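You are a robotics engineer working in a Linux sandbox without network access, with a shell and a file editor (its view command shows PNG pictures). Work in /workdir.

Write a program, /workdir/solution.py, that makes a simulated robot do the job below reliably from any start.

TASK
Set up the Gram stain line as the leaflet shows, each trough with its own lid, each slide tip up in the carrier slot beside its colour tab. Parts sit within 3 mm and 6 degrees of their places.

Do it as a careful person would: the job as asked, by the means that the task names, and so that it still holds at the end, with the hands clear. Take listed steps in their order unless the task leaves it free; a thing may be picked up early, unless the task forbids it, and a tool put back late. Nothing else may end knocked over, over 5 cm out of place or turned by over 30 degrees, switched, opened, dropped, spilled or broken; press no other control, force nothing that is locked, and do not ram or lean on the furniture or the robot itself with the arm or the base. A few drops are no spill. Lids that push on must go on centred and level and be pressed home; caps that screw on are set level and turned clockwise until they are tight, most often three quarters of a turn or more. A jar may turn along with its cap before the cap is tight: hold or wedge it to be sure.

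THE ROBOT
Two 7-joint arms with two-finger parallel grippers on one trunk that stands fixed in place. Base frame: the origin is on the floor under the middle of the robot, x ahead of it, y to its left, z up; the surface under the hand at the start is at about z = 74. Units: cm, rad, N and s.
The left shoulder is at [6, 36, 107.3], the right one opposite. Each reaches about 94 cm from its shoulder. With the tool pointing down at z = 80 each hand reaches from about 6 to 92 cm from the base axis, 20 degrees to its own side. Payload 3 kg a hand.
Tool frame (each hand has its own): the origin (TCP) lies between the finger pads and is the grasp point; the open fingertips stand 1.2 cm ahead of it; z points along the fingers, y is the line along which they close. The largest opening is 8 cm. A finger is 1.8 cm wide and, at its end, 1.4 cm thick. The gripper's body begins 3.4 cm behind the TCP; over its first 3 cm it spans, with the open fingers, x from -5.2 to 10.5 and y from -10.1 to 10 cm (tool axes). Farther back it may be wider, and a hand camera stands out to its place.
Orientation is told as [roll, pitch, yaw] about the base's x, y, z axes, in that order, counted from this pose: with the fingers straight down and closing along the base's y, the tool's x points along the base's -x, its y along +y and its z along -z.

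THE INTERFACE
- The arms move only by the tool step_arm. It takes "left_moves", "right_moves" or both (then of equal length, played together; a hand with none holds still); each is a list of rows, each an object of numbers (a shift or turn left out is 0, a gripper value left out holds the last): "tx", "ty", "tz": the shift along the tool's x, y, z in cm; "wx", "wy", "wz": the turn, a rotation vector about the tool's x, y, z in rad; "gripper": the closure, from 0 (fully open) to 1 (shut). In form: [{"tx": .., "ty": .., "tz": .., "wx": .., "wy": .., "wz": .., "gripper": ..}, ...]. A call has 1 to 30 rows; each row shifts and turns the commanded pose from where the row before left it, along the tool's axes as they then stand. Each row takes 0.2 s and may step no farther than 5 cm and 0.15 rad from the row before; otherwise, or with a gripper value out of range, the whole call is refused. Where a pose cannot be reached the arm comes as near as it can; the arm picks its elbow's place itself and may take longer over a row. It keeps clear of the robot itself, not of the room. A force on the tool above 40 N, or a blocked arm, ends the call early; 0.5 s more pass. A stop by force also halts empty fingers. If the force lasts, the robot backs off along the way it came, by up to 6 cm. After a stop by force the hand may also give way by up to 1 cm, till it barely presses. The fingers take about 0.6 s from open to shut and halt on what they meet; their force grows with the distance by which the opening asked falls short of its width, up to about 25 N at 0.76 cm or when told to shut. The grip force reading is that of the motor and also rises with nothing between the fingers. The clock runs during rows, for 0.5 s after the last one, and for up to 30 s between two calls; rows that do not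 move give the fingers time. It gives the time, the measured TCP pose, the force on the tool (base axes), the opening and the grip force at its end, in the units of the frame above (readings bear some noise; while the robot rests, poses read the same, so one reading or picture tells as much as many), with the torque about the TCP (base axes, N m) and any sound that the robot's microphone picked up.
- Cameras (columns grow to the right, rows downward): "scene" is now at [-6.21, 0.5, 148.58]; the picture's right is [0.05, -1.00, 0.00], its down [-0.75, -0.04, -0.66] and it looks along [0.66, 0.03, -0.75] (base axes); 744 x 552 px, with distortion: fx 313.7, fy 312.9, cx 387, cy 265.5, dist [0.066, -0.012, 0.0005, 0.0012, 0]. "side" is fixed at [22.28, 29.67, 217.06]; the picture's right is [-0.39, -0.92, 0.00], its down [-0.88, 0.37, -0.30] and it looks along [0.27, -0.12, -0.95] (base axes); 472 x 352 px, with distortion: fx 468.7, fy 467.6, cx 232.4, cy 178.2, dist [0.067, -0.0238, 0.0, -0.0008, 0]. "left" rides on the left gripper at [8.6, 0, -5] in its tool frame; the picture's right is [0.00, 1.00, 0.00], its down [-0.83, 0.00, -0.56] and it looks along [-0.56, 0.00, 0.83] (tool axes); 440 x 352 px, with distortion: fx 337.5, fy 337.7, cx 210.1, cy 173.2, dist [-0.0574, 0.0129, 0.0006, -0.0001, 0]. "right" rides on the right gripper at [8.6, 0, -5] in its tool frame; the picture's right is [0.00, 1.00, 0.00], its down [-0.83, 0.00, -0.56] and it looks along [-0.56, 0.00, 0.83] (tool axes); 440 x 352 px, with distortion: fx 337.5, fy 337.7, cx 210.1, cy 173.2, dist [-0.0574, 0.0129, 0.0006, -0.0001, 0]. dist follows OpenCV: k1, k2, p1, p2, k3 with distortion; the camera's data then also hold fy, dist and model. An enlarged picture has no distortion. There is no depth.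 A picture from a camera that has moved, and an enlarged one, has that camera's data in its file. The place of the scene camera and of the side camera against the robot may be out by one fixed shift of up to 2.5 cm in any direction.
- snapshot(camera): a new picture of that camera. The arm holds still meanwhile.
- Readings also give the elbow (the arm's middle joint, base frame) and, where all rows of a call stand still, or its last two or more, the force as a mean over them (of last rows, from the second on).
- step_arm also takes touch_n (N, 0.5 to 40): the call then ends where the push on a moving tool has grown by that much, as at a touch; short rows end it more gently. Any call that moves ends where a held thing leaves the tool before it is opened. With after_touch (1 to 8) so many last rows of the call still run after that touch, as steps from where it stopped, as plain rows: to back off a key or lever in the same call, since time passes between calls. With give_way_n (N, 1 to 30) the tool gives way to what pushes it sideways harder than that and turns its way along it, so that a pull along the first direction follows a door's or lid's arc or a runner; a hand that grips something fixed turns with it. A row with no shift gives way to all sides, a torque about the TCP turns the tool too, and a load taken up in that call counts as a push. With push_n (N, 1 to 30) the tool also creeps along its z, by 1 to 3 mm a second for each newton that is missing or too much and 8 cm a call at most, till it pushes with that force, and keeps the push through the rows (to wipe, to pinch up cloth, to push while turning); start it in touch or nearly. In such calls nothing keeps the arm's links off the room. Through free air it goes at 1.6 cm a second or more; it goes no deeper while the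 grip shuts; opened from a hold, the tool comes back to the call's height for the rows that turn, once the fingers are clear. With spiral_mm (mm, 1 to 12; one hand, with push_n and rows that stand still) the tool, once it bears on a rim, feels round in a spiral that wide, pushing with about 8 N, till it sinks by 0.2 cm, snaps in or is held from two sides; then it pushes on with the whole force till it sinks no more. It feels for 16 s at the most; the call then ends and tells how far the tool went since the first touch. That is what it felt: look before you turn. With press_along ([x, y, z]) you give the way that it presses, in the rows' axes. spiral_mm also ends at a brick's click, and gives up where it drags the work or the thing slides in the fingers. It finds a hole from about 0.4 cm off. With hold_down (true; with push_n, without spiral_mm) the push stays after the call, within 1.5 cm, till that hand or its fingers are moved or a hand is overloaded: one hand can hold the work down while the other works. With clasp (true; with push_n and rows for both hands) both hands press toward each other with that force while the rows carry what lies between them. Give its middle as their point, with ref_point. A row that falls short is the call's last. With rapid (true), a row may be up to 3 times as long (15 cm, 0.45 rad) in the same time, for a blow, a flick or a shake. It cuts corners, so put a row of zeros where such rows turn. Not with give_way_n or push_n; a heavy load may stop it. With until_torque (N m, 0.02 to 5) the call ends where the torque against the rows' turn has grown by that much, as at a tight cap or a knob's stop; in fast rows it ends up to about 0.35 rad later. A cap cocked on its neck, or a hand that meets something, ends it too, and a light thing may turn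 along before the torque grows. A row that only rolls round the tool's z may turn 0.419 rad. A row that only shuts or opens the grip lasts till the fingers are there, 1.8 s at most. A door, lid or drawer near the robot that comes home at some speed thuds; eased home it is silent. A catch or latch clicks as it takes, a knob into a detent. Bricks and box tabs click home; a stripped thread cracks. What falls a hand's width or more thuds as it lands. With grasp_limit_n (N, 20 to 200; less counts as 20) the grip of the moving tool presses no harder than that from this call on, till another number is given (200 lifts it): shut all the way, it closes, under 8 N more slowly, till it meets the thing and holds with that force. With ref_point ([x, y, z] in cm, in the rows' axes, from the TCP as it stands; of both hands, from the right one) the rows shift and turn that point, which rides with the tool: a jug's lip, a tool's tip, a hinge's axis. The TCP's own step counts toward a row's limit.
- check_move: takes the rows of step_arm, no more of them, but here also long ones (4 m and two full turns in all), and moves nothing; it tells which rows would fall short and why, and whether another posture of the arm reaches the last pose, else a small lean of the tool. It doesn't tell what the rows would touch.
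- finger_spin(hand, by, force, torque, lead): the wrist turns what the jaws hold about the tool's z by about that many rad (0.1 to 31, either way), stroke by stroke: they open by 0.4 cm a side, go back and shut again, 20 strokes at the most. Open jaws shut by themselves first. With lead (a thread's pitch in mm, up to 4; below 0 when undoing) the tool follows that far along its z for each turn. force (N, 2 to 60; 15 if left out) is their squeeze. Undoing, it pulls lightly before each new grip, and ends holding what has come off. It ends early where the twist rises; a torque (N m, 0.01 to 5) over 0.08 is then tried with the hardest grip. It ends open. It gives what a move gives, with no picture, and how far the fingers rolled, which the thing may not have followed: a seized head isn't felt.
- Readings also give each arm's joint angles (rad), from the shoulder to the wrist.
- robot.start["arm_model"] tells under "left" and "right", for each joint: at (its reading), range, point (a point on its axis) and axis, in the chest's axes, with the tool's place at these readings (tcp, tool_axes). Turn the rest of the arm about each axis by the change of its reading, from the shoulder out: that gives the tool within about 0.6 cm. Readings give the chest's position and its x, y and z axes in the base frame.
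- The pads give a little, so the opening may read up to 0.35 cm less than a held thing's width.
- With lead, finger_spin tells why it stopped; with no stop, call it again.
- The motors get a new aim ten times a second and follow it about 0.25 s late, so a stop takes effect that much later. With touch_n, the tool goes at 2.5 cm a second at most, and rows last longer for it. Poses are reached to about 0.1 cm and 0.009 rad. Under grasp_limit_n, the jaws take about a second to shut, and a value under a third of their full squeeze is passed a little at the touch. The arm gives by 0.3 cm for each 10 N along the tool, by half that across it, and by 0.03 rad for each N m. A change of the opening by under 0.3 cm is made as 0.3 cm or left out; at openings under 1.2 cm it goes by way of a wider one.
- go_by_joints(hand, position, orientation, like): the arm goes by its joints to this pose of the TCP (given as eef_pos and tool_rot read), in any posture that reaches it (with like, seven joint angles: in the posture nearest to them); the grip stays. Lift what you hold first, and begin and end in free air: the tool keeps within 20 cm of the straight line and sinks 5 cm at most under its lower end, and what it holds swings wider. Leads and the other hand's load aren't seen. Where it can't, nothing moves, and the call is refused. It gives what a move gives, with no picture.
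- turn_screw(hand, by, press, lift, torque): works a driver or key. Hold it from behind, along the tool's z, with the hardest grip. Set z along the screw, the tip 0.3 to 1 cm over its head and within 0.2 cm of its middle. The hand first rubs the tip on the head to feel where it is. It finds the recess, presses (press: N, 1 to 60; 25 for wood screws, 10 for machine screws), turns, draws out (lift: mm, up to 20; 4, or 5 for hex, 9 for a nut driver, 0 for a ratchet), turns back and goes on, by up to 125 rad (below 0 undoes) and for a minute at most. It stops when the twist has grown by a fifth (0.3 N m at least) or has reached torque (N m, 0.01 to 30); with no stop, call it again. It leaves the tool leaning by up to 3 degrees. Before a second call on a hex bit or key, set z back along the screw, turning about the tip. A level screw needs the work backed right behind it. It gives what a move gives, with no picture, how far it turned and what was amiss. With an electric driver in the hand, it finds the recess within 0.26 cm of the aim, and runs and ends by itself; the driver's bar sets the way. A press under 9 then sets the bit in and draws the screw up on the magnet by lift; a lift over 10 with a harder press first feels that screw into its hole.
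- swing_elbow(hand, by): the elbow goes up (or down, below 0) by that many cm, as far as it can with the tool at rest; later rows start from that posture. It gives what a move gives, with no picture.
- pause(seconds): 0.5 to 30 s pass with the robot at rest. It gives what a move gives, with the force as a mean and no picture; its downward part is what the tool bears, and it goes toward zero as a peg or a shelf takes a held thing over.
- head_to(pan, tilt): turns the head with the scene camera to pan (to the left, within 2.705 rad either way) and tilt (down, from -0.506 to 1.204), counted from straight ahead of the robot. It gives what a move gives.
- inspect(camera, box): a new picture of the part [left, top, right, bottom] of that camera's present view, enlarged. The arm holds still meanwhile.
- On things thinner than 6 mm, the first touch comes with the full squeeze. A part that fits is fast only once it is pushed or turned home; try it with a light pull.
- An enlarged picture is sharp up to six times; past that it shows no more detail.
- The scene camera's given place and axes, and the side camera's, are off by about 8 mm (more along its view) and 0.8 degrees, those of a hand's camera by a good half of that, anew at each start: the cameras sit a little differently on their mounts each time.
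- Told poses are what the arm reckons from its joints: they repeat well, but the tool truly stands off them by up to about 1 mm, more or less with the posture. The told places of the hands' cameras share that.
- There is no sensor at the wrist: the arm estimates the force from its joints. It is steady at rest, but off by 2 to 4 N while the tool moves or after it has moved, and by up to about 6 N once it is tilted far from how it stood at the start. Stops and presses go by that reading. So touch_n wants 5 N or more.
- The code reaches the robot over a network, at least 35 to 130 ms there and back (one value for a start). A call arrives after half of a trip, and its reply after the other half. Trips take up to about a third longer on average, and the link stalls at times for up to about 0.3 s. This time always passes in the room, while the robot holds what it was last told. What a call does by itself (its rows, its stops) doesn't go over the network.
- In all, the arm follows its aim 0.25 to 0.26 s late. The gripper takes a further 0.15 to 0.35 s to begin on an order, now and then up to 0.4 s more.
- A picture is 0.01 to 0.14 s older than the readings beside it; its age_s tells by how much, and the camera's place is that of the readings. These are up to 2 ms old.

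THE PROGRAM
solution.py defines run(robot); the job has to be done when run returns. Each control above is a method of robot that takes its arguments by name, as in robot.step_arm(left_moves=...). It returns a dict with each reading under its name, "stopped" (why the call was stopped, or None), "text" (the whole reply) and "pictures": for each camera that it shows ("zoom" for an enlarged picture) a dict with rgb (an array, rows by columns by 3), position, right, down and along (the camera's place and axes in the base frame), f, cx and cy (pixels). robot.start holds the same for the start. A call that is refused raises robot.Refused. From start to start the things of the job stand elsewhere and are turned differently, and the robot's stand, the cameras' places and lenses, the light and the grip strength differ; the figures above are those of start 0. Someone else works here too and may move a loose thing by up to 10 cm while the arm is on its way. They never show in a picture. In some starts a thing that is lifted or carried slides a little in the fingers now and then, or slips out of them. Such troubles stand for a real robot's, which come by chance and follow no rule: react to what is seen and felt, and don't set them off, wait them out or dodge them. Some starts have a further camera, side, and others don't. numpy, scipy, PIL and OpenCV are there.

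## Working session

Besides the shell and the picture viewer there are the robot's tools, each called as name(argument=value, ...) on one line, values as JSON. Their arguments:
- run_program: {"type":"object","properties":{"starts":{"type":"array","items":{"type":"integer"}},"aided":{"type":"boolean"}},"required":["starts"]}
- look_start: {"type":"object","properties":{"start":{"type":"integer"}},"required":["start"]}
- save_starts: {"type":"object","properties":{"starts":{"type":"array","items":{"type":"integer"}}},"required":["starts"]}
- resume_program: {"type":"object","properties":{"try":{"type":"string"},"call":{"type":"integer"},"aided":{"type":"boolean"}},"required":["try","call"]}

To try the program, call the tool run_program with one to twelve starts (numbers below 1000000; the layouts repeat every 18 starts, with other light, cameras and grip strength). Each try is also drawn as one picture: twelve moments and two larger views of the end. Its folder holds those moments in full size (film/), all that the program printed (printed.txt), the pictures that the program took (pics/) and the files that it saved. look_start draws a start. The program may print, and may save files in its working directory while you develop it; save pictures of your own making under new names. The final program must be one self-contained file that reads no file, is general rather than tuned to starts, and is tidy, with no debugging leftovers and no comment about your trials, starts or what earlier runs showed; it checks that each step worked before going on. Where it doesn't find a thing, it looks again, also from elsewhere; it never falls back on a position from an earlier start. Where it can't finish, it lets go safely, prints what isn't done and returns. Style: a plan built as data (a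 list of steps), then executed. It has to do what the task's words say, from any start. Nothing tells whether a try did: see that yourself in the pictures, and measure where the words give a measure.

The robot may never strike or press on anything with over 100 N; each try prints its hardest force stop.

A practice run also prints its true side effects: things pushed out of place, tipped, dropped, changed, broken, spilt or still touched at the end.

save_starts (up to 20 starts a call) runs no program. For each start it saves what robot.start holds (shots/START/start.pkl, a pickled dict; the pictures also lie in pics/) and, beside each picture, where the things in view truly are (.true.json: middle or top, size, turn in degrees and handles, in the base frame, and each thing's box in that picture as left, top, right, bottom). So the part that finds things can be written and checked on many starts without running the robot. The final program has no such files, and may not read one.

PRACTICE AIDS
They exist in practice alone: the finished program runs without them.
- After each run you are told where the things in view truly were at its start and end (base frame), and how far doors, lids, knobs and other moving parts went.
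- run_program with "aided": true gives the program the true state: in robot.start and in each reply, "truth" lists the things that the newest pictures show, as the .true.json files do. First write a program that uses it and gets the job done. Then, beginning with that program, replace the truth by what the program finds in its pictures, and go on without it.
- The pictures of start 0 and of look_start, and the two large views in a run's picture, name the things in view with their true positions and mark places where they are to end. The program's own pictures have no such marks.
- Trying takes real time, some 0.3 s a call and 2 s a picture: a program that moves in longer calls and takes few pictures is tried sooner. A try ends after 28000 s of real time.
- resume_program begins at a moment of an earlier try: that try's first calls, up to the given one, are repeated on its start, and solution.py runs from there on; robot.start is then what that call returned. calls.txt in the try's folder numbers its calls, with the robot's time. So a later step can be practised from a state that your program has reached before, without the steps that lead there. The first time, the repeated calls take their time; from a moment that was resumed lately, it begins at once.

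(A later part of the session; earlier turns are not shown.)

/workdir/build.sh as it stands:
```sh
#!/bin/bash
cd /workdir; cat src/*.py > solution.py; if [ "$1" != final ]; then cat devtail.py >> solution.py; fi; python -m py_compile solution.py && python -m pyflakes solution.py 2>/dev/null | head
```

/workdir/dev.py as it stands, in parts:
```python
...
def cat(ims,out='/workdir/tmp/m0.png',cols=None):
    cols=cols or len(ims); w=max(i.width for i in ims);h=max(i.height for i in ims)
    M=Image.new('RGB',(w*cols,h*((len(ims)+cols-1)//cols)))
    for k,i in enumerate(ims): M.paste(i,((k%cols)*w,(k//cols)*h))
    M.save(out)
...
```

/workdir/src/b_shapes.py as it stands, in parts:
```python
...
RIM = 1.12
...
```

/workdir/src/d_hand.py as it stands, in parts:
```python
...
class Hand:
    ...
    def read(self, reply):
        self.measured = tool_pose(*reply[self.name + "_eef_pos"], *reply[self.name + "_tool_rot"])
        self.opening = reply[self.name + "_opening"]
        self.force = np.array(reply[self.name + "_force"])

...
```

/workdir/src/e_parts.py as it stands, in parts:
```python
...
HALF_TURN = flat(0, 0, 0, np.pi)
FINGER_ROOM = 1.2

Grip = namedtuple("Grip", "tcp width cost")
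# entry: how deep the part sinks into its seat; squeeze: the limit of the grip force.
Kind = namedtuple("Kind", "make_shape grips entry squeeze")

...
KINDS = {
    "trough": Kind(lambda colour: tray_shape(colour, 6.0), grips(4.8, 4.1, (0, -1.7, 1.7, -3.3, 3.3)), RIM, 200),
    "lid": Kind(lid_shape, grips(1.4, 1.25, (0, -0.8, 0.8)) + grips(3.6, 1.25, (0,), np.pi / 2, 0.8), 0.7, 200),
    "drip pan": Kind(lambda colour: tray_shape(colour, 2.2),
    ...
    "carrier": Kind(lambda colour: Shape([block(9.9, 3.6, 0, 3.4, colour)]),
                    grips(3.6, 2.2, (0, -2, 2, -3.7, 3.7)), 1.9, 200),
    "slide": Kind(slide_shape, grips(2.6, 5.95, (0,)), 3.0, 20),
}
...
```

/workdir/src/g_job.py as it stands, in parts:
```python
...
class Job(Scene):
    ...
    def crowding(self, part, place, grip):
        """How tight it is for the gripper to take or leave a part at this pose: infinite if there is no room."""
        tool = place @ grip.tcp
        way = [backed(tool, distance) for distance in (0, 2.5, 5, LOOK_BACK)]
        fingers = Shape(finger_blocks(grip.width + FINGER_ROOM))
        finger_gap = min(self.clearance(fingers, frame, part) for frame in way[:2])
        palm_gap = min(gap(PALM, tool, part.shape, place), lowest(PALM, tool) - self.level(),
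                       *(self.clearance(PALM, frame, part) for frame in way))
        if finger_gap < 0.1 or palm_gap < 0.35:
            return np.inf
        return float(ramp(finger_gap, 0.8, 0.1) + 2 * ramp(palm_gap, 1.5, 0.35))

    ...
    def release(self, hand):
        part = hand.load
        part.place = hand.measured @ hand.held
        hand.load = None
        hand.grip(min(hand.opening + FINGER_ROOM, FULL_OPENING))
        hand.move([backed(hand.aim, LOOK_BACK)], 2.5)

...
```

```bash
cd /workdir; python - <<'EOF'
s=open('src/e_parts.py').read()
s=s.replace("FINGER_ROOM = 1.2\n","")
s=s.replace('''# entry: how deep the part sinks into its seat; squeeze: the limit of the grip force.
Kind = namedtuple("Kind", "make_shape grips entry squeeze")''','''# entry: how deep the part sinks into its seat; room: how much wider the fingers open; squeeze: their force limit.
Kind = namedtuple("Kind", "make_shape grips entry room squeeze", defaults=(1.2, 200))''')
s=s.replace(", RIM, 200)",", RIM)").replace(", 0.7, 200)",", 0.7)").replace("(0, -2, 2, -3.7, 3.7)), 1.9, 200)","(0, -2, 2, -4, 4)), 1.9, room=0.8)").replace("3.0, 20)","3.0, squeeze=20)")
open('src/e_parts.py','w').write(s)
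s=open('src/g_job.py').read()
s=s.replace("grip.width + FINGER_ROOM","grip.width + part.kind.room").replace("hand.opening + FINGER_ROOM","hand.opening + part.kind.room")
open('src/g_job.py','w').write(s)
EOF
./build.sh; python tmp/plan.py | cut -d' ' -f1,7- | head -8
```

```text
0 0.88 R-0.3@-3 L R L L R-0.1@-1 L L L+0.1@-5 RELAY L L L R L L 6s
1 0.67 0.46 R@-2 L R L@-3 L R Lx R R-0.2@-5 R-0.3@-4 R R-0.2 R-0.2 R L-0.2 R-0.1 6s
2 0.83 R L R L L R L R L+0.1@-5 R-0.2@-4 R L-0.1 L R L R 7s
3 0.52 0.77 R L R@-2 L L R L-0.1x R@-1 L+0.1@-5 R+0.1@4 R R R R L R 8s
4 0.3 R R R L L R Lx R R-0.2@-5 R-0.2@-4 R R-0.1 R R L-0.1 R 6s
5 R@-2 L R L@-3 L-0.1@-1 R Lx R R-0.2@-5 RELAY R R-0.2 R-0.2 R L-0.2 R-0.1 6s
6 RELAY L R-0.1@-3 L L-0.3 R-0.4@-1 L+0.1x R L+0.1@-5 R-0.2@-4 L+0.4f L-0.2 L-0.2 R-0.2 L-0.1 L-0.3 6s
7 R L R L+0.1@3 L R@1 Lx L L+0.1@-5 L-0.2@-4 R R R L L R 10s
```

run_program(starts=[0])

```text
start 0: the program ran to its end; ended at 1031 s after 359 calls; force stops 0; side effects: none; picture: runs/007_start0/film.png
truly, at the start (base frame, cm): purple stain trough middle [70.1, -30.6, 77.0], turned 160.0 degrees; purple trough lid middle [74.0, 47.6, 75.3], turned -179.0 degrees; brown stain trough middle [47.3, 33.7, 77.0], turned -166.0 degrees; brown trough lid middle [52.3, -38.5, 75.3], turned 76.0 degrees; white stain trough middle [72.2, -17.1, 77.0], turned -51.0 degrees; white trough lid middle [59.9, 39.0, 75.3], turned 178.0 degrees; red stain trough middle [54.3, 52.5, 77.0], turned 35.0 degrees; red trough lid middle [50.8, -17.0, 75.3], turned 80.0 degrees; drip pan middle [45.9, 21.6, 75.1], turned -75.0 degrees; slide carrier middle [45.6, 10.3, 75.7], turned -177.0 degrees; green-tipped slide middle [72.5, 6.2, 78.6], turned -90.0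 degrees; pink-tipped slide middle [72.5, 23.0, 78.6], turned -90.0 degrees; blue-tipped slide middle [72.5, -5.0, 78.6], turned -90.0 degrees; yellow-tipped slide middle [72.3, 11.8, 78.6], turned -90.0 degrees; orange-tipped slide middle [72.5, 17.4, 78.6], turned -90.0 degrees; white-tipped slide middle [72.3, 0.6, 78.6], turned -90.0 degrees
truly, at the end (base frame, cm): purple stain trough middle [60.3, 25.3, 77.5], turned 90.0 degrees; purple trough lid middle [60.3, 25.2, 81.1], turned -90.0 degrees; brown stain trough middle [54.8, 37.2, 77.1], turned -163.0 degrees; brown trough lid middle [52.3, -38.5, 75.3], turned 76.0 degrees; white stain trough middle [61.3, 5.7, 78.7], turned -82.0 degrees; white trough lid middle [59.9, 39.0, 75.3], turned 178.0 degrees; red stain trough middle [55.8, -15.1, 77.2], turned -110.0 degrees; red trough lid middle [50.1, -18.2, 75.3], turned 76.0 degrees; drip pan middle [60.2, -5.2, 75.6], turned -90.0 degrees; slide carrier middle [45.6, 10.3, 75.7], turned -177.0 degrees; green-tipped slide middle [72.5, 6.2, 78.6], turned -90.0 degrees; pink-tipped slide middle [72.5, 23.0, 78.6], turned -90.0 degrees; blue-tipped slide middle [72.5, -5.0, 78.6], turned -90.0 degrees; yellow-tipped slide middle [72.3, 11.8, 78.6], turned -90.0 degrees; orange-tipped slide middle [72.5, 17.4, 78.6], turned -90.0 degrees; white-tipped slide middle [72.3, 0.6, 78.6], turned -90.0 degrees
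purple trough: it does not go into its place
brown trough: it slipped out of the left hand
brown trough: it is not where it was
brown trough: it is not where it was
brown trough: it is not where it was
brown trough: it is not where it was
brown trough: it is not where it was
white trough: the hand met something on its way down
white trough: the right arm was stopped or fell short (None)
white trough: it was not found
white trough: it was not found
white trough: it was not found
white trough: it was not found
red trough: it met something above its place
red trough: it was not found
red trough: it was not found
red trough: it was not found
red trough: it was not found
red trough: it was not found
teal drip pan: it does not go into its place
teal drip pan: no hand can take it to its place
teal drip pan: no hand can take it to its place
teal drip pan: no hand can take it to its place
teal drip pan: no hand can take it to its place
teal drip pan: no hand can take it to its place
Not done: brown trough, white trough, red trough, purple lid, brown lid, white lid, red lid, teal drip pan, black carrier, white slide, orange slide, yellow slide, blue slide, pink slide, green slide
clock 860.6 real 1716 calls 359
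```

```bash
cd /workdir; head -c 14000 runs/007_start0/log.txt | cut -c1-200
```

```text
  3.0   #1 l 11  [31.98, 50.08, 103.96] [0.0, 0.0, 0.0] F [1.1, -1.6, 0.2] o 8.0  
  5.8   #2 r 11  [31.95, -49.96, 103.91] [0.0, 0.002, 0.002] F [0.0, 0.3, -0.3] o 8.0  
  5.8     settle black [60.06 11.45 74.45|0.000 0.000 -0.002] 0.81
  5.8 find_rack [60.06 11.45 74.45|0.000 0.000 -0.002] (0.9s)
 10.2   #6 l 13  [47.18, 11.51, 107.31] [0.003, 0.096, -0.002] F [-1.3, -0.8, 0.2] o 8.0  
 12.7   #9 l 8  [50.14, 17.5, 86.69] [-0.005, -0.34, 0.016] F [-1.0, -0.1, -0.3] o 8.0  
 16.1   #12 l 13  [57.73, 13.34, 89.28] [-0.005, 0.0, 1.117] F [-1.9, -0.4, -0.9] o 8.0  
 19.6   #15 l 13  [61.26, 17.62, 90.03] [-0.003, 0.401, 0.009] F [0.0, -0.2, 0.1] o 8.0  
 23.0   #18 l 13  [57.58, 22.05, 89.2] [0.006, 0.003, -1.086] F [0.0, -1.1, -0.9] o 8.0  
 26.2   #21 l 12  [57.93, 11.58, 85.15] [0.0, 0.007, 0.017] F [0.1, 0.0, 0.0] o 8.0  
 26.2     fit [ 0.111 -0.071 -0.465 -0.006  0.008 -0.     0.22   0.449  0.027 -0.011] [0.93 0.99 0.89 0.96 0.9  0.96]
 31.8   #23 l 15  [31.84, 50.15, 103.7] [-0.005, -0.004, 0.002] F [0.5, -1.0, 0.5] o 8.0  
 31.8 calibrate left ('[60.27 10.15 74.48|0.000 0.000 0.003]', array([121.81, 128.75, 125.78], dtype=float32)) (2.3s)
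 36.0   #25 r 17  [47.37, 10.1, 107.25] [-0.002, 0.1, 0.003] F [0.5, -1.8, -0.9] o 8.0  
 38.3   #28 r 8  [50.64, 2.17, 86.77] [0.004, -0.345, 0.0] F [0.9, 0.5, -0.4] o 8.0  
 41.7   #31 r 13  [58.22, -2.17, 89.47] [-0.002, 0.0, 1.103] F [0.1, 0.0, -1.9] o 8.0  
 45.1   #34 r 13  [61.6, 2.2, 90.04] [-0.012, 0.396, 0.004] F [-1.8, -1.0, 0.3] o 8.0  
 48.5   #37 r 13  [58.17, 6.48, 89.45] [0.0, 0.009, -1.098] F [1.0, -1.1, -0.3] o 8.0  
 51.7   #40 r 12  [58.32, 8.09, 85.19] [-0.007, -0.002, 0.003] F [-0.9, -0.3, 0.0] o 8.0  
 51.7     fit [ 0.014 -0.021  0.604 -0.004  0.007 -0.006 -0.22  -0.005 -0.066 -0.002] [0.92 0.96 0.85 0.97 0.86 0.86]
 57.8   #42 r 18  [32.01, -49.86, 103.96] [0.0, 0.0, -0.005] F [0.6, 0.8, -0.6] o 8.0  
 57.8 calibrate right ('[60.27 10.15 74.48|0.000 0.000 0.003]', array([154.39, 163.27, 161.64], dtype=float32)) (2.0s)
 57.8     fit [ 0.252  0.591  0.623  0.006 -0.003 -0.003] [0.92]
 57.8     track paper [-0.30 -0.17 0.00|-0.000 -0.023 0.012] 0.92
 57.8     settle white [72.58 9.08 74.03|0.000 0.000 0.002] 0.77
 57.8 find_stand ((['white', 'orange', 'yellow', 'blue', 'pink', 'green'], ['pink', 'orange', 'yellow', 'green', 'white', 'blue']), '[72.58 9.08 74.03|0.000 0.000 0.002]', '[82.38 10.04 74.03|-0.000 0
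 57.8 survey 
        purple trough [70.24 -30.39 74.03|0.000 0.000 1.215]
        brown trough [47.29 33.57 74.03|0.000 0.000 1.823]
        white trough [72.28 -16.96 74.03|0.000 0.000 0.676]
        red trough [54.21 52.45 74.03|0.000 0.000 2.214]
        purple lid [73.71 47.57 74.03|0.000 0.000 1.570]
        brown lid [52.36 -38.36 74.03|0.000 0.000 2.904]
        white lid [59.94 39.03 74.03|0.000 0.000 1.537]
        red lid [51.02 -16.98 74.03|0.000 0.000 2.973]
        teal drip pan [45.95 21.60 74.03|0.000 0.000 0.278]
        black carrier [45.66 10.28 74.03|0.000 0.000 1.631] (20.0s)
 57.8 choose purple trough ('right', 4.8, '[56.93 25.34 79.99|0.000 -0.300 0.003]', '[69.09 -33.49 79.54|-0.000 -0.300 1.215]') (0.4s)
 84.1   #50 r 14  [68.23, -35.66, 87.16] [-0.002, -0.302, 1.211] F [0.1, 0.4, -0.6] o 6.01  
 84.1     settle purple [70.05 -30.42 73.88|0.000 0.000 1.215] 0.91
 85.8   #52 r 4  [68.28, -35.41, 86.11] [-0.002, -0.302, 1.22] F [1.2, -0.4, 0.8] o 6.01  
 89.2   #53 r 14 {'touch_n': 7.0} [68.94, -33.43, 79.35] [-0.002, -0.302, 1.22] F [0.7, 0.2, -1.3] o 6.01  
 90.9   #54 r 1 {'grasp_limit_n': 200} [68.94, -33.49, 79.33] [-0.002, -0.302, 1.22] F [1.2, 0.5, -1.6] o 4.77  
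 97.0   #55 r 26  [56.79, 25.36, 89.37] [-0.003, -0.297, 0.009] F [1.2, 0.2, 0.2] o 4.77  
 97.0     track purple [-0.00 0.02 -0.02|-0.001 -0.017 0.002] 1.00
 98.9   #57 r 4  [57.02, 25.37, 89.56] [-0.003, -0.288, 0.009] F [1.4, -0.8, -0.2] o 4.77  
102.7   #58 r 16 {'touch_n': 7.0} [56.97, 25.3, 81.73] [-0.003, -0.288, 0.007] F [0.2, -0.7, -0.2] o 4.77  
102.7     track purple [0.00 0.00 0.02|-0.001 -0.007 0.001] 0.97
102.7     fit [-0.209 -0.02  -0.064 -0.   ] [0.83]
104.7   #60 r 4  [56.81, 25.39, 81.74] [-0.004, -0.271, 0.001] F [2.0, -1.1, -1.4] o 4.77  
104.7     track purple [0.01 -0.01 -0.01|-0.001 -0.005 0.001] 0.97
104.7     fit [-0.226 -0.039 -0.061 -0.   ] [0.83]
106.7   #62 r 4  [56.81, 25.31, 81.81] [-0.003, -0.27, 0.01] F [0.7, -0.7, -0.8] o 4.77  
108.7   #63 r 9 {'touch_n': 7.0} [56.8, 25.31, 80.93] [-0.003, -0.27, 0.01] F [0.6, -0.6, -0.6] o 4.77 ose now lies on the row's line, as far along as the tool got 
110.1   #64 r 4  [56.81, 25.24, 81.68] [-0.004, -0.27, 0.002] F [1.0, 0.0, -1.8] o 4.77  
110.1     track purple [0.00 -0.00 -0.01|0.002 0.006 -0.001] 1.00
110.1     fit [-0.22  -0.03  -0.071 -0.   ] [0.77]
112.0   #66 r 4  [56.8, 25.33, 81.74] [-0.004, -0.277, 0.01] F [1.3, -0.3, -1.1] o 4.77  
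114.0   #67 r 9 {'touch_n': 7.0} [56.8, 25.35, 80.93] [-0.004, -0.277, 0.008] F [1.5, -1.3, 0.2] o 4.77 ose now lies on the row's line, as far along as the tool got 
115.4   #68 r 4  [56.71, 25.26, 81.69] [-0.004, -0.277, 0.01] F [0.2, -0.6, -0.2] o 4.77  
115.4     track purple [-0.01 -0.00 -0.00|0.001 0.006 -0.001] 0.98
115.4     fit [-0.215 -0.035 -0.077 -0.   ] [0.86]
117.4   #70 r 4  [56.84, 25.33, 81.71] [-0.003, -0.277, 0.002] F [0.3, -1.3, -0.2] o 4.77  
119.3   #71 r 9 {'touch_n': 7.0} [56.85, 25.41, 80.92] [-0.002, -0.277, 0.002] F [0.7, -0.6, 0.4] o 4.77 ose now lies on the row's line, as far along as the tool got 
120.7   #72 r 4  [56.74, 25.27, 81.67] [-0.002, -0.286, 0.002] F [1.0, -1.5, -1.0] o 4.77  
120.7     track purple [-0.00 0.00 0.02|-0.000 0.000 -0.000] 0.98
120.7     fit [-0.222 -0.023 -0.066 -0.   ] [0.8]
122.7   #74 r 4  [56.83, 25.28, 81.74] [-0.002, -0.285, 0.002] F [0.0, -1.5, -1.6] o 4.77  
124.7   #75 r 9 {'touch_n': 7.0} [56.83, 25.34, 80.95] [-0.002, -0.283, 0.004] F [0.6, 0.4, -0.6] o 4.77 ose now lies on the row's line, as far along as the tool got 
126.1   #76 r 4  [56.77, 25.25, 81.7] [-0.002, -0.283, 0.004] F [1.6, 0.1, -1.8] o 4.77  
127.3   #77 r 1  [56.77, 25.26, 81.71] [-0.002, -0.283, 0.004] F [1.6, 0.1, -1.1] o 5.98  
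129.1   #78 r 6  [55.36, 25.21, 86.53] [-0.002, -0.283, 0.004] F [1.4, -1.8, -1.1] o 5.98  
129.1 recover purple trough  (0.0s)
133.9   #79 r 21  [32.19, -50.0, 104.3] [-0.002, -0.002, 0.003] F [1.3, 0.1, 0.5] o 7.97  
133.9 survey 
        purple trough [60.82 25.60 74.03|0.000 0.000 -0.014]
        brown trough [47.30 33.57 74.03|0.000 0.000 1.823]
        white trough [72.24 -16.97 74.03|0.000 0.000 0.674]
        red trough [54.21 52.45 74.03|0.000 0.000 2.214]
        purple lid [73.72 47.58 74.03|0.000 0.000 1.571]
        brown lid [52.37 -38.36 74.03|0.000 0.000 2.904]
        white lid [59.94 39.03 74.03|0.000 0.000 1.537]
        red lid [51.02 -16.97 74.03|0.000 0.000 2.973]
        teal drip pan [45.95 21.60 74.03|0.000 0.000 0.278]
        black carrier [45.65 10.28 74.03|0.000 0.000 1.631] (19.7s)
133.9 choose purple trough ('left', 4.8, '[60.23 25.35 79.78|0.000 -0.000 0.003]', '[60.82 25.60 79.33|0.000 -0.000 -0.014]') (0.3s)
157.1   #84 l 13  [60.78, 25.61, 87.24] [-0.005, -0.005, -0.012] F [-1.8, 0.7, -0.3] o 6.01  
157.1     settle purple [60.80 25.44 74.07|0.000 0.000 -0.022] 0.52
158.9   #86 l 4  [60.73, 25.52, 86.34] [0.004, 0.002, -0.019] F [-0.9, 0.7, 0.1] o 6.01  
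162.5   #87 l 15 {'touch_n': 7.0} [60.74, 25.45, 79.35] [0.004, 0.002, -0.019] F [-1.9, -0.2, 0.4] o 6.01  
164.2   #88 l 1 {'grasp_limit_n': 200} [60.75, 25.42, 79.36] [0.0, 0.0, -0.017] F [-2.0, -0.5, 2.4] o 4.8  
166.4   #89 l 8  [60.15, 25.35, 86.24] [-0.002, 0.0, -0.002] F [0.4, 0.3, -1.2] o 4.8  
166.4     track purple [0.40 -0.06 -0.41|0.002 0.049 -0.002] 0.40
166.4     track purple [0.29 -0.04 -0.90|0.001 0.110 -0.004] 0.71
168.4   #91 l 4  [60.53, 25.35, 86.44] [0.004, -0.11, 0.005] F [-1.4, 0.7, -2.9] o 4.8  
171.4   #92 l 12 {'touch_n': 7.0} [60.55, 25.4, 80.73] [0.004, -0.108, 0.005] F [-2.4, 0.3, -0.3] o 4.8  
171.4     track purple [0.01 0.03 0.04|0.009 0.009 -0.005] 0.80
171.4     fit [ 0.005 -0.004  0.001  0.   ] [0.74]
173.5   #94 l 4  [60.64, 25.32, 80.69] [0.004, -0.117, -0.005] F [-2.9, 0.9, -0.6] o 4.8  
175.9   #95 l 9 {'touch_n': 7.0} [60.66, 25.31, 78.81] [0.014, -0.117, -0.007] F [-1.4, -0.1, 1.8] o 4.8  
177.5   #96 l 1  [60.66, 25.3, 78.81] [0.014, -0.117, -0.007] F [-1.6, -0.3, -0.7] o 5.98  
179.5   #97 l 7  [59.66, 25.28, 86.66] [0.014, -0.117, -0.007] F [-0.7, 0.0, -2.7] o 5.98  
179.5     fit [ 0.043 -0.057 -0.005 -0.   ] [0.86]
179.5     track purple [0.02 0.01 -0.11|-0.001 0.006 0.010] 0.94
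179.5 inspect_seat purple trough (True, '[60.23 25.35 74.48|0.000 0.000 0.003]') (0.7s)
179.5 choose brown trough ('left', 4.8, '[60.25 17.75 79.78|0.000 -0.000 0.003]', '[47.30 33.57 79.33|0.000 -0.000 -1.319]') (0.6s)
184.4   #100 l 14  [47.21, 33.6, 87.25] [0.0, -0.003, -1.319] F [-1.1, -0.6, -0.2] o 5.98  
184.4     settle brown [47.39 33.53 73.95|0.000 0.000 1.818] 0.78
186.2   #102 l 4  [47.4, 33.47, 86.25] [0.0, -0.003, -1.319] F [0.2, -1.4, 2.0] o 5.98  
189.8   #103 l 15 {'touch_n': 7.0} [47.39, 33.46, 79.15] [0.0, -0.003, -1.319] F [-0.7, -1.1, 0.2] o 5.98  
191.5   #104 l 1 {'grasp_limit_n': 200} [47.39, 33.47, 79.15] [0.0, -0.003, -1.319] F [-0.6, -1.2, 0.2] o 4.77  
193.6   #105 l 19  [48.76, 31.79, 87.3] [0.0, -0.002, -1.183] F [-0.8, -0.5, -1.0] o 0.0 ng left the tool; the commanded pose is now the measured one 
194.8   #106 l 1  [48.75, 31.8, 87.3] [0.0, -0.001, -1.185] F [-1.2, -0.4, -0.9] o 1.21  
196.6   #107 l 6  [48.74, 31.79, 92.31] [0.0, -0.001, -1.185] F [-0.3, -0.7, -2.0] o 1.21  
196.6 recover brown trough  (0.0s)
199.8   #108 l 13  [31.94, 50.02, 104.0] [0.002, -0.001, -0.002] F [0.8, -2.1, -2.4] o 8.0  
199.8 survey 
        brown trough [54.74 37.49 74.03|0.000 0.000 1.872]
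        white trough [72.29 -16.96 74.03|0.000 0.000 0.675]
        red trough [54.21 52.46 74.03|0.000 0.000 2.214]
        purple lid [73.71 47.58 74.03|0.000 0.000 1.575]
        brown lid [52.36 -38.35 74.03|0.000 0.000 2.903]
        white lid None
        red lid [51.02 -16.97 74.03|0.000 0.000 2.973]
        teal drip pan [45.95 21.60 74.03|0.000 0.000 0.278]
        black carrier [45.65 10.28 74.03|0.000 0.000 1.630] (21.1s)
199.8 choose brown trough ('left', 4.8, '[60.25 17.75 79.78|0.000 -0.000 0.003]', '[54.74 37.49 79.33|0.000 -0.000 -1.269]') (0.5s)
224.9   #113 l 14  [54.75, 37.44, 87.23] [-0.004, 0.003, -1.271] F [-1.5, 0.1, 0.2] o 6.01  
224.9     settle brown [54.98 37.75 74.03|0.000 0.000 1.864] 0.34
226.4   #115 l 1  [54.75, 37.45, 87.25] [-0.004, 0.003, -1.269] F [-1.4, 0.2, 0.3] o 7.19  
228.2   #116 l 6  [54.73, 37.51, 92.23] [-0.002, 0.003, -1.269] F [-0.7, -1.1, -2.2] o 7.19  
228.2 recover brown trough  (0.0s)
231.7   #117 l 14  [31.85, 50.07, 103.89] [-0.005, -0.007, 0.0] F [0.2, -1.0, -0.1] o 8.0  
231.7 survey 
        brown trough [54.73 37.51 74.03|0.000 0.000 1.873]
        white trough [72.26 -16.97 74.03|0.000 0.000 0.676]
        red trough [54.20 52.45 74.03|0.000 0.000 2.214]
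        purple lid [73.72 47.58 74.03|0.000 0.000 1.573]
        brown lid [52.37 -38.36 74.03|0.000 0.000 2.904]
        white lid None
        red lid [51.02 -16.98 74.03|0.000 0.000 2.973]
        teal drip pan [45.95 21.60 74.03|0.000 0.000 0.278]
        black carrier [45.65 10.28 74.03|0.000 0.000 1.630] (23.7s)
231.7 choose brown trough ('left', 4.8, '[60.25 17.75 79.78|0.000 -0.000 0.003]', '[54.73 37.51 79.33|-0.000 -0.000 -1.268]') (0.6s)
259.6   #122 l 14  [54.67, 37.47, 87.24] [0.002, -0.002, -1.267] F [-0.3, 0.3, 0.2] o 6.01  
259.6     settle brown [55.03 37.48 74.03|0.000 0.000 1.864] 0.33
261.1   #124 l 1  [54.66, 37.48, 87.26] [0.002, -0.003, -1.265] F [-0.3, 0.5, 0.4] o 7.19  
262.9   #125 l 6  [54.64, 37.44, 92.27] [0.002, -0.003, -1.265] F [0.1, 0.0, -2.2] o 7.19  
262.9 recover brown trough  (0.0s)
266.4   #126 l 14  [31.87, 50.08, 103.93] [0.0, 0.002, -0.002] F [-1.5, -1.0, -1.2] o 8.0  
266.4 survey 
        brown trough [54.74 37.51 74.03|0.000 0.000 1.875]
        white trough [72.28 -16.96 74.03|0.000 0.000 0.675]
        red trough [54.21 52.45 74.03|0.000 0.000 2.214]
        purple lid [73.72 47.59 74.03|0.000 0.000 1.574]
        brown lid [52.37 -38.36 74.03|0.000 0.000 2.903]
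        white lid None
        red lid [51.02 -16.97 74.03|0.000 0.000 2.973]
        teal drip pan [45.95 21.61 74.03|0.000 0.000 0.279]
        black carrier [45.65 10.28 74.03|0.000 0.000 1.631] (25.6s)
266.4 choose brown trough ('left', 4.8, '[60.25 17.75 79.78|0.000 -0.000 0.003]', '[54.74 37.51 79.33|-0.000 -0.000 -1.267]') (0.5s)
295.8   #131 l 14  [54.62, 37.49, 87.29] [-0.002, -0.002, -1.265] F [-2.6, 0.2, -0.3] o 6.01  
295.8     settle brown [54.98 37.63 74.02|0.000 0.000 1.862] 0.34
297.3   #133 l 1  [54.62, 37.5, 87.28] [-0.002, -0.002, -1.265] F [-2.7, 0.3, -0.3] o 7.19  
299.1   #134 l 6  [54.68, 37.49, 92.28] [-0.002, -0.002, -1.265] F [-0.6, 0.1, -0.3] o 7.19  
299.1 recover brown trough  (0.0s)
302.5   #135 l 14  [31.98, 50.07, 103.93] [-0.002, -0.004, -0.002] F [0.5, -0.7, 0.4] o 8.0  
302.5 survey 
        brown trough [54.73 37.50 74.03|0.000 0.000 1.873]
        white trough [72.29 -16.96 74.03|0.000 0.000 0.675]
        red trough [54.20 52.46 74.03|0.000 0.000 2.214]
        purple lid [73.69 47.59 74.03|0.000 0.000 1.573]
        brown lid [52.36 -38.35 74.03|0.000 0.000 2.904]
        white lid None
        red lid [51.02 -16.97 74.03|0.000 0.000 2.973]
        teal drip pan [45.95 21.60 74.03|0.000 0.000 0.278]
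        black carrier [45.66 10.28 74.03|0.000 0.000 1.631] (23.6s)
302.5 choose brown trough ('left', 4.8, '[60.25 17.75 79.78|0.000 -0.000 0.003]', '[54.73 37.50 79.33|0.000 -0.000 -1.269]') (0.6s)
330.2   #140 l 14  [54.66, 37.44, 87.2] [0.0, 0.0, -1.274] F [-1.6, -0.1, 0.7] o 6.01  
330.2     settle brown [54.97 37.61 74.03|0.000 0.000 1.863] 0.32
331.8   #142 l 1  [54.66, 37.46, 87.21] [0.002, 0.0, -1.274] F [-1.4, -0.1, 0.6] o 7.19  
3
```

View /workdir/runs/007_start0/film.png

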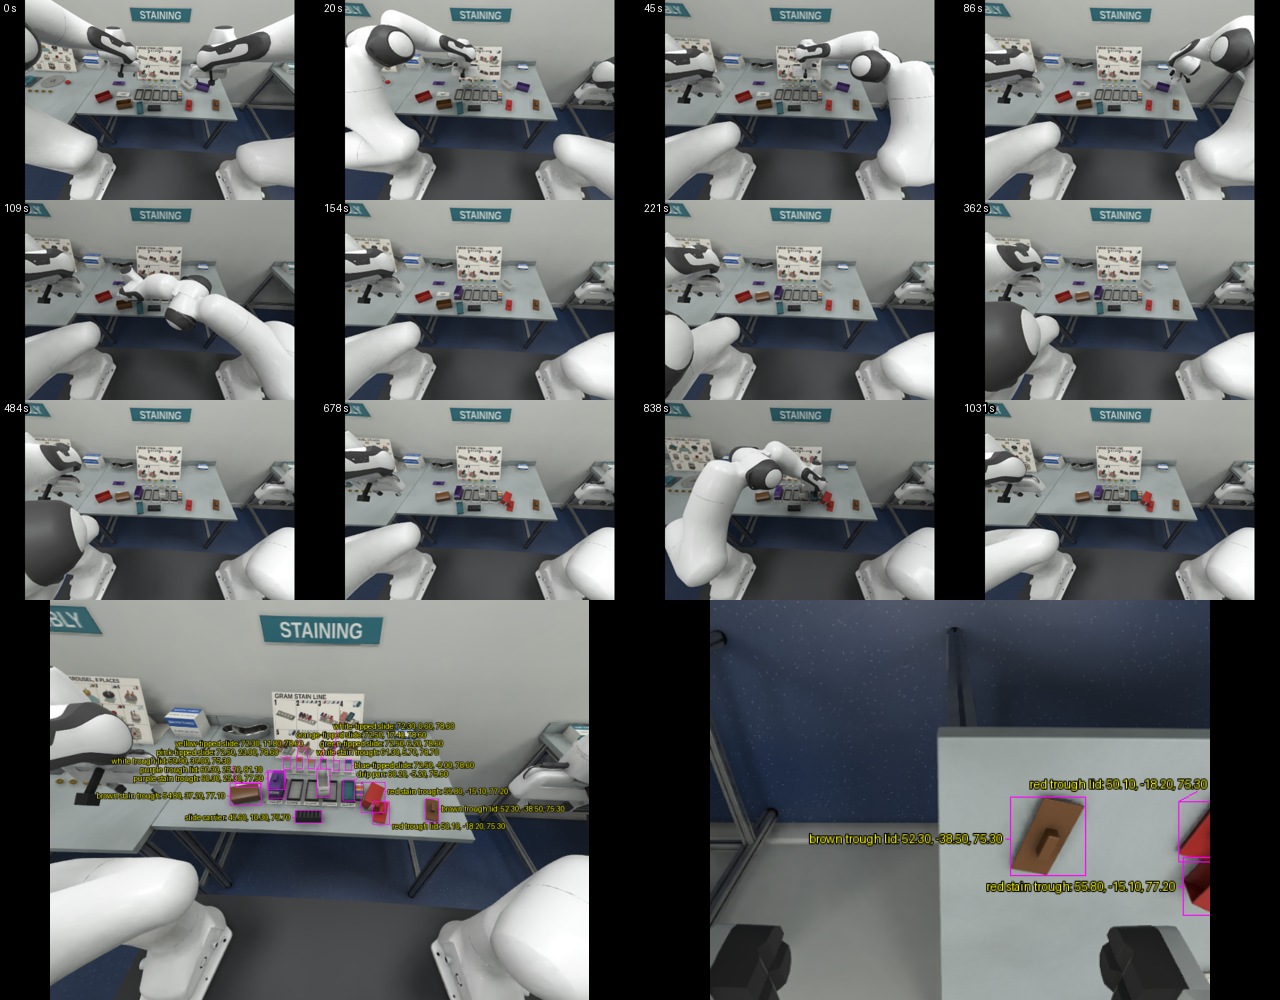

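```bash
cd /workdir; cat > ov.py <<'EOF'
import sys,glob
from dev import *
run=glob.glob(f'/workdir/runs/{sys.argv[1]}*')[0]; sc=float(sys.argv[2]); fs=[]
for a in sys.argv[3:]: fs+=sorted(glob.glob(f'{run}/ov/{int(a):03d}_*'))[-1:]
ims=[Image.open(f) for f in fs]; ims=[i.resize((int(440*sc),int(i.height*440*sc/i.width)),Image.BICUBIC) for i in ims]
cat(ims,cols=min(len(ims),int(1400/(440*sc))))
EOF
python ov.py 007 1.5 51 56 59 114; sed -n '/choose white trough/,$p' runs/007_start0/log.txt | grep -v '^        ' | cut -c1-190 | head -100
```

```text
372.3 choose white trough ('right', 4.8, '[60.27 10.15 79.78|0.000 -0.000 0.003]', '[72.27 -16.96 79.33|0.000 -0.000 0.676]') (0.6s)
376.3   #155 r 16  [72.48, -16.95, 87.63] [-0.005, 0.005, 0.679] F [0.0, -0.6, -0.7] o 5.98  
376.3     settle white [72.16 -17.03 73.93|0.000 0.000 0.678] 1.00
378.0   #157 r 4  [72.23, -16.97, 86.27] [0.001, -0.002, 0.679] F [0.7, -1.3, 0.1] o 5.98  
381.3   #158 r 15 {'touch_n': 7.0} [72.25, -16.92, 81.21] [0.001, 0.0, 0.679] F [0.8, -1.0, -0.6] o 5.98 ose now lies on the row's line, as far along as the tool got 
382.4   #159 r 1  [72.26, -16.91, 81.23] [0.001, -0.002, 0.679] F [0.9, -1.0, -0.6] o 7.19  
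384.3   #160 r 6  [72.2, -16.95, 86.19] [0.001, -0.002, 0.679] F [1.1, -0.3, -1.0] o 7.19  
384.3 recover white trough  (0.0s)
388.1   #161 r 16  [31.87, -49.99, 103.87] [0.002, -0.002, 0.002] F [0.8, -0.8, -0.5] o 7.97  
388.1 survey 
388.1 choose white trough ('right', 4.8, '[60.27 10.15 79.78|0.000 -0.000 0.003]', '[66.70 -19.83 79.33|0.000 -0.000 0.685]') (0.5s)
417.4   #166 r 14  [66.63, -19.83, 87.31] [0.002, -0.002, 0.679] F [0.3, -0.1, -0.1] o 5.98  
417.4     settle white [66.53 -19.90 73.92|0.000 0.000 0.689] 1.00
419.1   #168 r 4  [66.6, -19.92, 86.15] [0.002, -0.002, 0.688] F [0.5, -0.4, -0.9] o 5.98  
422.7   #169 r 15 {'touch_n': 7.0} [66.6, -19.9, 79.19] [0.0, -0.002, 0.697] F [0.6, -1.6, -0.1] o 5.98  
424.4   #170 r 1 {'grasp_limit_n': 200} [66.63, -19.89, 79.2] [0.002, -0.002, 0.697] F [0.8, -1.5, -0.4] o 4.77  
428.0   #171 r 17  [61.27, 5.28, 86.23] [-0.002, -0.003, 0.122] F [1.3, -0.6, -1.1] o 4.77  
429.0   #172 r 1  [61.32, 5.23, 86.26] [0.0, 0.0, 0.12] F [0.2, -1.8, 0.5] o 5.98  
430.8   #173 r 6  [61.3, 5.25, 91.26] [0.0, 0.0, 0.12] F [0.8, -1.0, -1.2] o 5.98  
430.8 recover white trough  (0.0s)
435.0   #174 r 18  [31.7, -49.92, 104.04] [0.002, 0.004, -0.005] F [0.2, -0.2, 0.2] o 7.97  
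435.0 survey 
435.0 recover white trough  (0.0s)
435.0 survey 
435.0 recover white trough  (0.0s)
435.0 survey 
435.0 recover white trough  (0.0s)
435.0 survey 
435.0 recover white trough  (0.0s)
435.0 choose red trough ('left', 4.8, '[60.29 2.55 79.78|0.000 -0.000 0.003]', '[54.21 52.45 79.33|0.000 -0.000 -0.927]') (0.5s)
537.4   #188 l 11  [54.12, 52.34, 87.27] [-0.002, -0.007, -0.922] F [-1.2, -1.0, -0.7] o 6.01  
537.4     settle red [54.45 52.42 73.97|0.000 0.000 2.183] 0.81
539.2   #190 l 4  [54.42, 52.41, 86.25] [-0.003, 0.002, -0.96] F [-0.5, -1.0, 1.5] o 6.01  
542.8   #191 l 15 {'touch_n': 7.0} [54.35, 52.45, 79.24] [-0.002, 0.002, -0.958] F [-0.7, -1.6, -1.5] o 6.01  
544.5   #192 l 1 {'grasp_limit_n': 200} [54.34, 52.45, 79.23] [-0.001, 0.002, -0.967] F [-0.8, -1.1, -1.9] o 4.77  
550.0   #193 l 23  [59.97, 2.54, 87.16] [0.003, 0.005, 0.0] F [0.7, -0.8, -0.8] o 4.77  
550.0     track red [0.04 0.02 -0.01|-0.002 -0.029 -0.004] 0.80
551.9   #195 l 4  [60.26, 2.48, 87.22] [-0.007, 0.023, 0.0] F [-0.3, -0.3, -0.7] o 4.77  
553.1   #196 l 12 {'touch_n': 7.0} [60.36, 2.46, 87.0] [-0.007, 0.017, -0.002] F [0.2, 0.1, -1.4] o 4.77 ose now lies on the row's line, as far along as the tool got 
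554.0   #197 l 1  [60.26, 2.44, 86.99] [-0.007, 0.028, -0.002] F [0.4, 0.3, -1.5] o 5.98  
555.8   #198 l 6  [60.47, 2.47, 91.98] [-0.007, 0.026, -0.002] F [0.8, -1.5, -1.8] o 5.98  
555.8 recover red trough  (0.0s)
559.7   #199 l 16  [32.14, 49.97, 104.4] [0.0, 0.014, -0.003] F [0.5, -0.9, -0.2] o 7.97  
559.7 survey 
559.7 recover red trough  (0.0s)
559.7 survey 
559.7 recover red trough  (0.0s)
559.7 survey 
559.7 recover red trough  (0.0s)
559.7 survey 
559.7 recover red trough  (0.0s)
559.7 survey 
559.7 recover red trough  (0.0s)
559.7 choose purple lid ('left', 1.4, '[60.23 25.35 82.23|0.000 -0.000 0.003]', '[73.77 47.58 76.48|0.000 -0.000 -1.562]') (0.3s)
681.6   #216 l 16  [73.72, 47.56, 84.39] [-0.014, -0.002, -1.562] F [-0.1, -1.7, -0.1] o 2.6  
681.6     settle purple [74.11 47.57 73.93|0.000 0.000 1.582] 0.96
683.3   #218 l 4  [74.05, 47.6, 83.37] [-0.003, 0.0, -1.56] F [0.1, -1.2, -0.4] o 2.6  
686.9   #219 l 15 {'touch_n': 7.0} [74.08, 47.61, 76.34] [-0.003, 0.0, -1.56] F [0.6, 0.4, 2.0] o 2.6  
688.1   #220 l 1 {'grasp_limit_n': 200} [74.09, 47.61, 76.35] [-0.002, 0.0, -1.56] F [0.7, 0.4, 1.9] o 1.33  
693.0   #221 l 21  [60.23, 25.3, 84.38] [0.004, 0.002, 0.0] F [1.1, 0.7, -1.0] o 1.33  
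693.0     track purple [-0.04 0.02 0.07|-0.002 0.017 -0.006] 0.87
694.9   #223 l 4  [60.12, 25.3, 84.47] [-0.005, -0.016, 0.0] F [1.8, 0.5, -1.1] o 1.33  
695.9   #224 l 2 {'touch_n': 7.0} [60.13, 25.32, 83.69] [-0.005, -0.017, 0.0] F [0.9, 0.3, 0.6] o 1.33  
695.9     track purple [-0.01 0.00 0.01|-0.001 -0.009 0.002] 0.86
695.9     fit [ 0.063 -0.04  -0.043 -0.   ] [0.9  0.77]
698.0   #226 l 4  [60.12, 25.21, 83.57] [-0.005, -0.007, 0.0] F [0.7, 0.6, 1.1] o 1.33  
700.0   #227 l 7 {'touch_n': 7.0} [60.24, 25.21, 82.13] [-0.003, -0.002, 0.0] F [-0.1, 0.8, 5.0] o 1.33  
701.4   #228 l 1  [60.24, 25.21, 82.13] [-0.003, -0.002, 0.0] F [0.8, 0.3, 0.5] o 2.54  
703.4   #229 l 7  [60.09, 25.26, 89.92] [-0.003, -0.01, 0.0] F [-0.8, -0.1, -1.9] o 2.54  
703.4     fit [ 0.088 -0.023 -0.049 -0.   ] [0.85 0.97]
703.4     track purple [-0.25 -0.06 0.02|0.002 -0.055 0.002] 0.95
703.4 inspect_seat purple lid (np.False_, '[60.07 25.26 79.75|0.002 -0.055 0.004]') (0.7s)
703.4 choose purple lid ('left', 1.4, '[60.23 25.35 82.23|0.000 -0.000 0.003]', '[59.93 25.26 82.20|0.002 -0.055 0.004]') (0.5s)
706.1   #232 l 4  [59.47, 25.26, 90.13] [0.0, -0.05, 0.0] F [0.7, 0.0, -1.2] o 2.54  
706.1     track purple [-0.06 -0.01 -0.00|0.001 -0.007 0.000] 0.94
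708.0   #234 l 4  [59.36, 25.15, 89.18] [0.0, -0.066, 0.009] F [0.7, 0.5, 0.0] o 2.54  
711.4   #235 l 14 {'touch_n': 7.0} [59.81, 25.19, 82.16] [0.0, -0.066, 0.009] F [-0.9, -0.5, 0.1] o 2.54  
712.5   #236 l 1 {'grasp_limit_n': 200} [59.79, 25.19, 82.16] [0.0, -0.066, 0.009] F [-1.0, -0.5, 0.0] o 1.36  
714.5   #237 l 7  [60.12, 25.33, 84.48] [-0.002, -0.001, 0.009] F [-0.4, -0.4, -1.4] o 1.36  
714.5     track purple [-0.42 0.03 0.04|-0.001 0.049 0.003] 0.79
716.4   #239 l 4  [59.79, 25.31, 84.44] [-0.002, -0.05, 0.0] F [0.2, -1.1, -0.2] o 1.36  
717.4   #240 l 2 {'touch_n': 7.0} [59.77, 25.31, 83.61] [-0.002, -0.049, 0.0] F [-0.1, -1.4, 0.6] o 1.36  
717.4     track purple [-0.01 -0.00 0.05|-0.000 0.018 -0.000] 0.81
717.4     fit [ 0.079 -0.072 -0.051 -0.001] [0.72 0.86]
719.7   #242 l 4  [59.88, 25.2, 83.63] [-0.002, -0.064, 0.009] F [-0.1, -0.4, -0.4] o 1.36  
721.9   #243 l 7 {'touch_n': 7.0} [59.83, 25.22, 82.16] [0.0, -0.064, 0.007] F [-1.1, -0.9, 0.9] o 1.36 ose now lies on the row's line, as far along as the tool got 
723.0   #244 l 1  [59.83, 25.21, 82.16] [0.0, -0.064, 0.009] F [-0.3, -1.1, 0.7] o 2.54  
725.0   #245 l 7  [59.35, 25.2, 90.1] [0.0, -0.064, 0.009] F [-0.3, -0.6, -2.5] o 2.54  
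725.0     fit [ 0.063 -0.054 -0.043 -0.   ] [0.86 0.52]
725.0     track purple [-0.29 -0.07 0.01|0.004 -0.064 -0.003] 0.90
725.0 inspect_seat purple lid (np.False_, '[60.00 25.23 79.74|0.004 -0.064 -0.000]') (0.5s)
725.0 choose purple lid ('left', 1.4, '[60.23 25.35 82.23|0.000 -0.000 0.003]', '[59.85 25.22 82.19|0.004 -0.064 -0.000]') (0.3s)
727.4   #248 l 4  [59.24, 25.21, 90.13] [0.0, -0.065, 0.0] F [-0.7, -0.8, -1.9] o 2.54  
727.4     track purple [-0.02 0.02 0.02|-0.005 -0.005 0.006] 0.94
729.3   #250 l 4  [59.33, 25.19, 89.13] [0.0, -0.065, 0.007] F [-0.4, -1.1, 1.0] o 2.54  
732.9   #251 l 15 {'touch_n': 7.0} [59.79, 25.21, 82.09] [0.0, -0.065, 0.009] F [0.5, 0.6, 1.0] o 2.54  
734.1   #252 l 1 {'grasp_limit_n': 200} [59.79, 25.21, 82.08] [0.0, -0.065, 0.009] F [0.4, 0.7, 1.0] o 1.36  
736.5   #253 l 7  [60.17, 25.32, 84.4] [0.004, 0.003, 0.007] F [0.8, -1.7, -1.7] o 1.33  
736.5     track purple [-0.44 0.03 -0.02|-0.000 0.051 0.002] 0.80
738.7   #255 l 4  [59.76, 25.27, 84.46] [-0.005, -0.049, 0.009] F [1.2, -0.5, -1.4] o 1.33  
```

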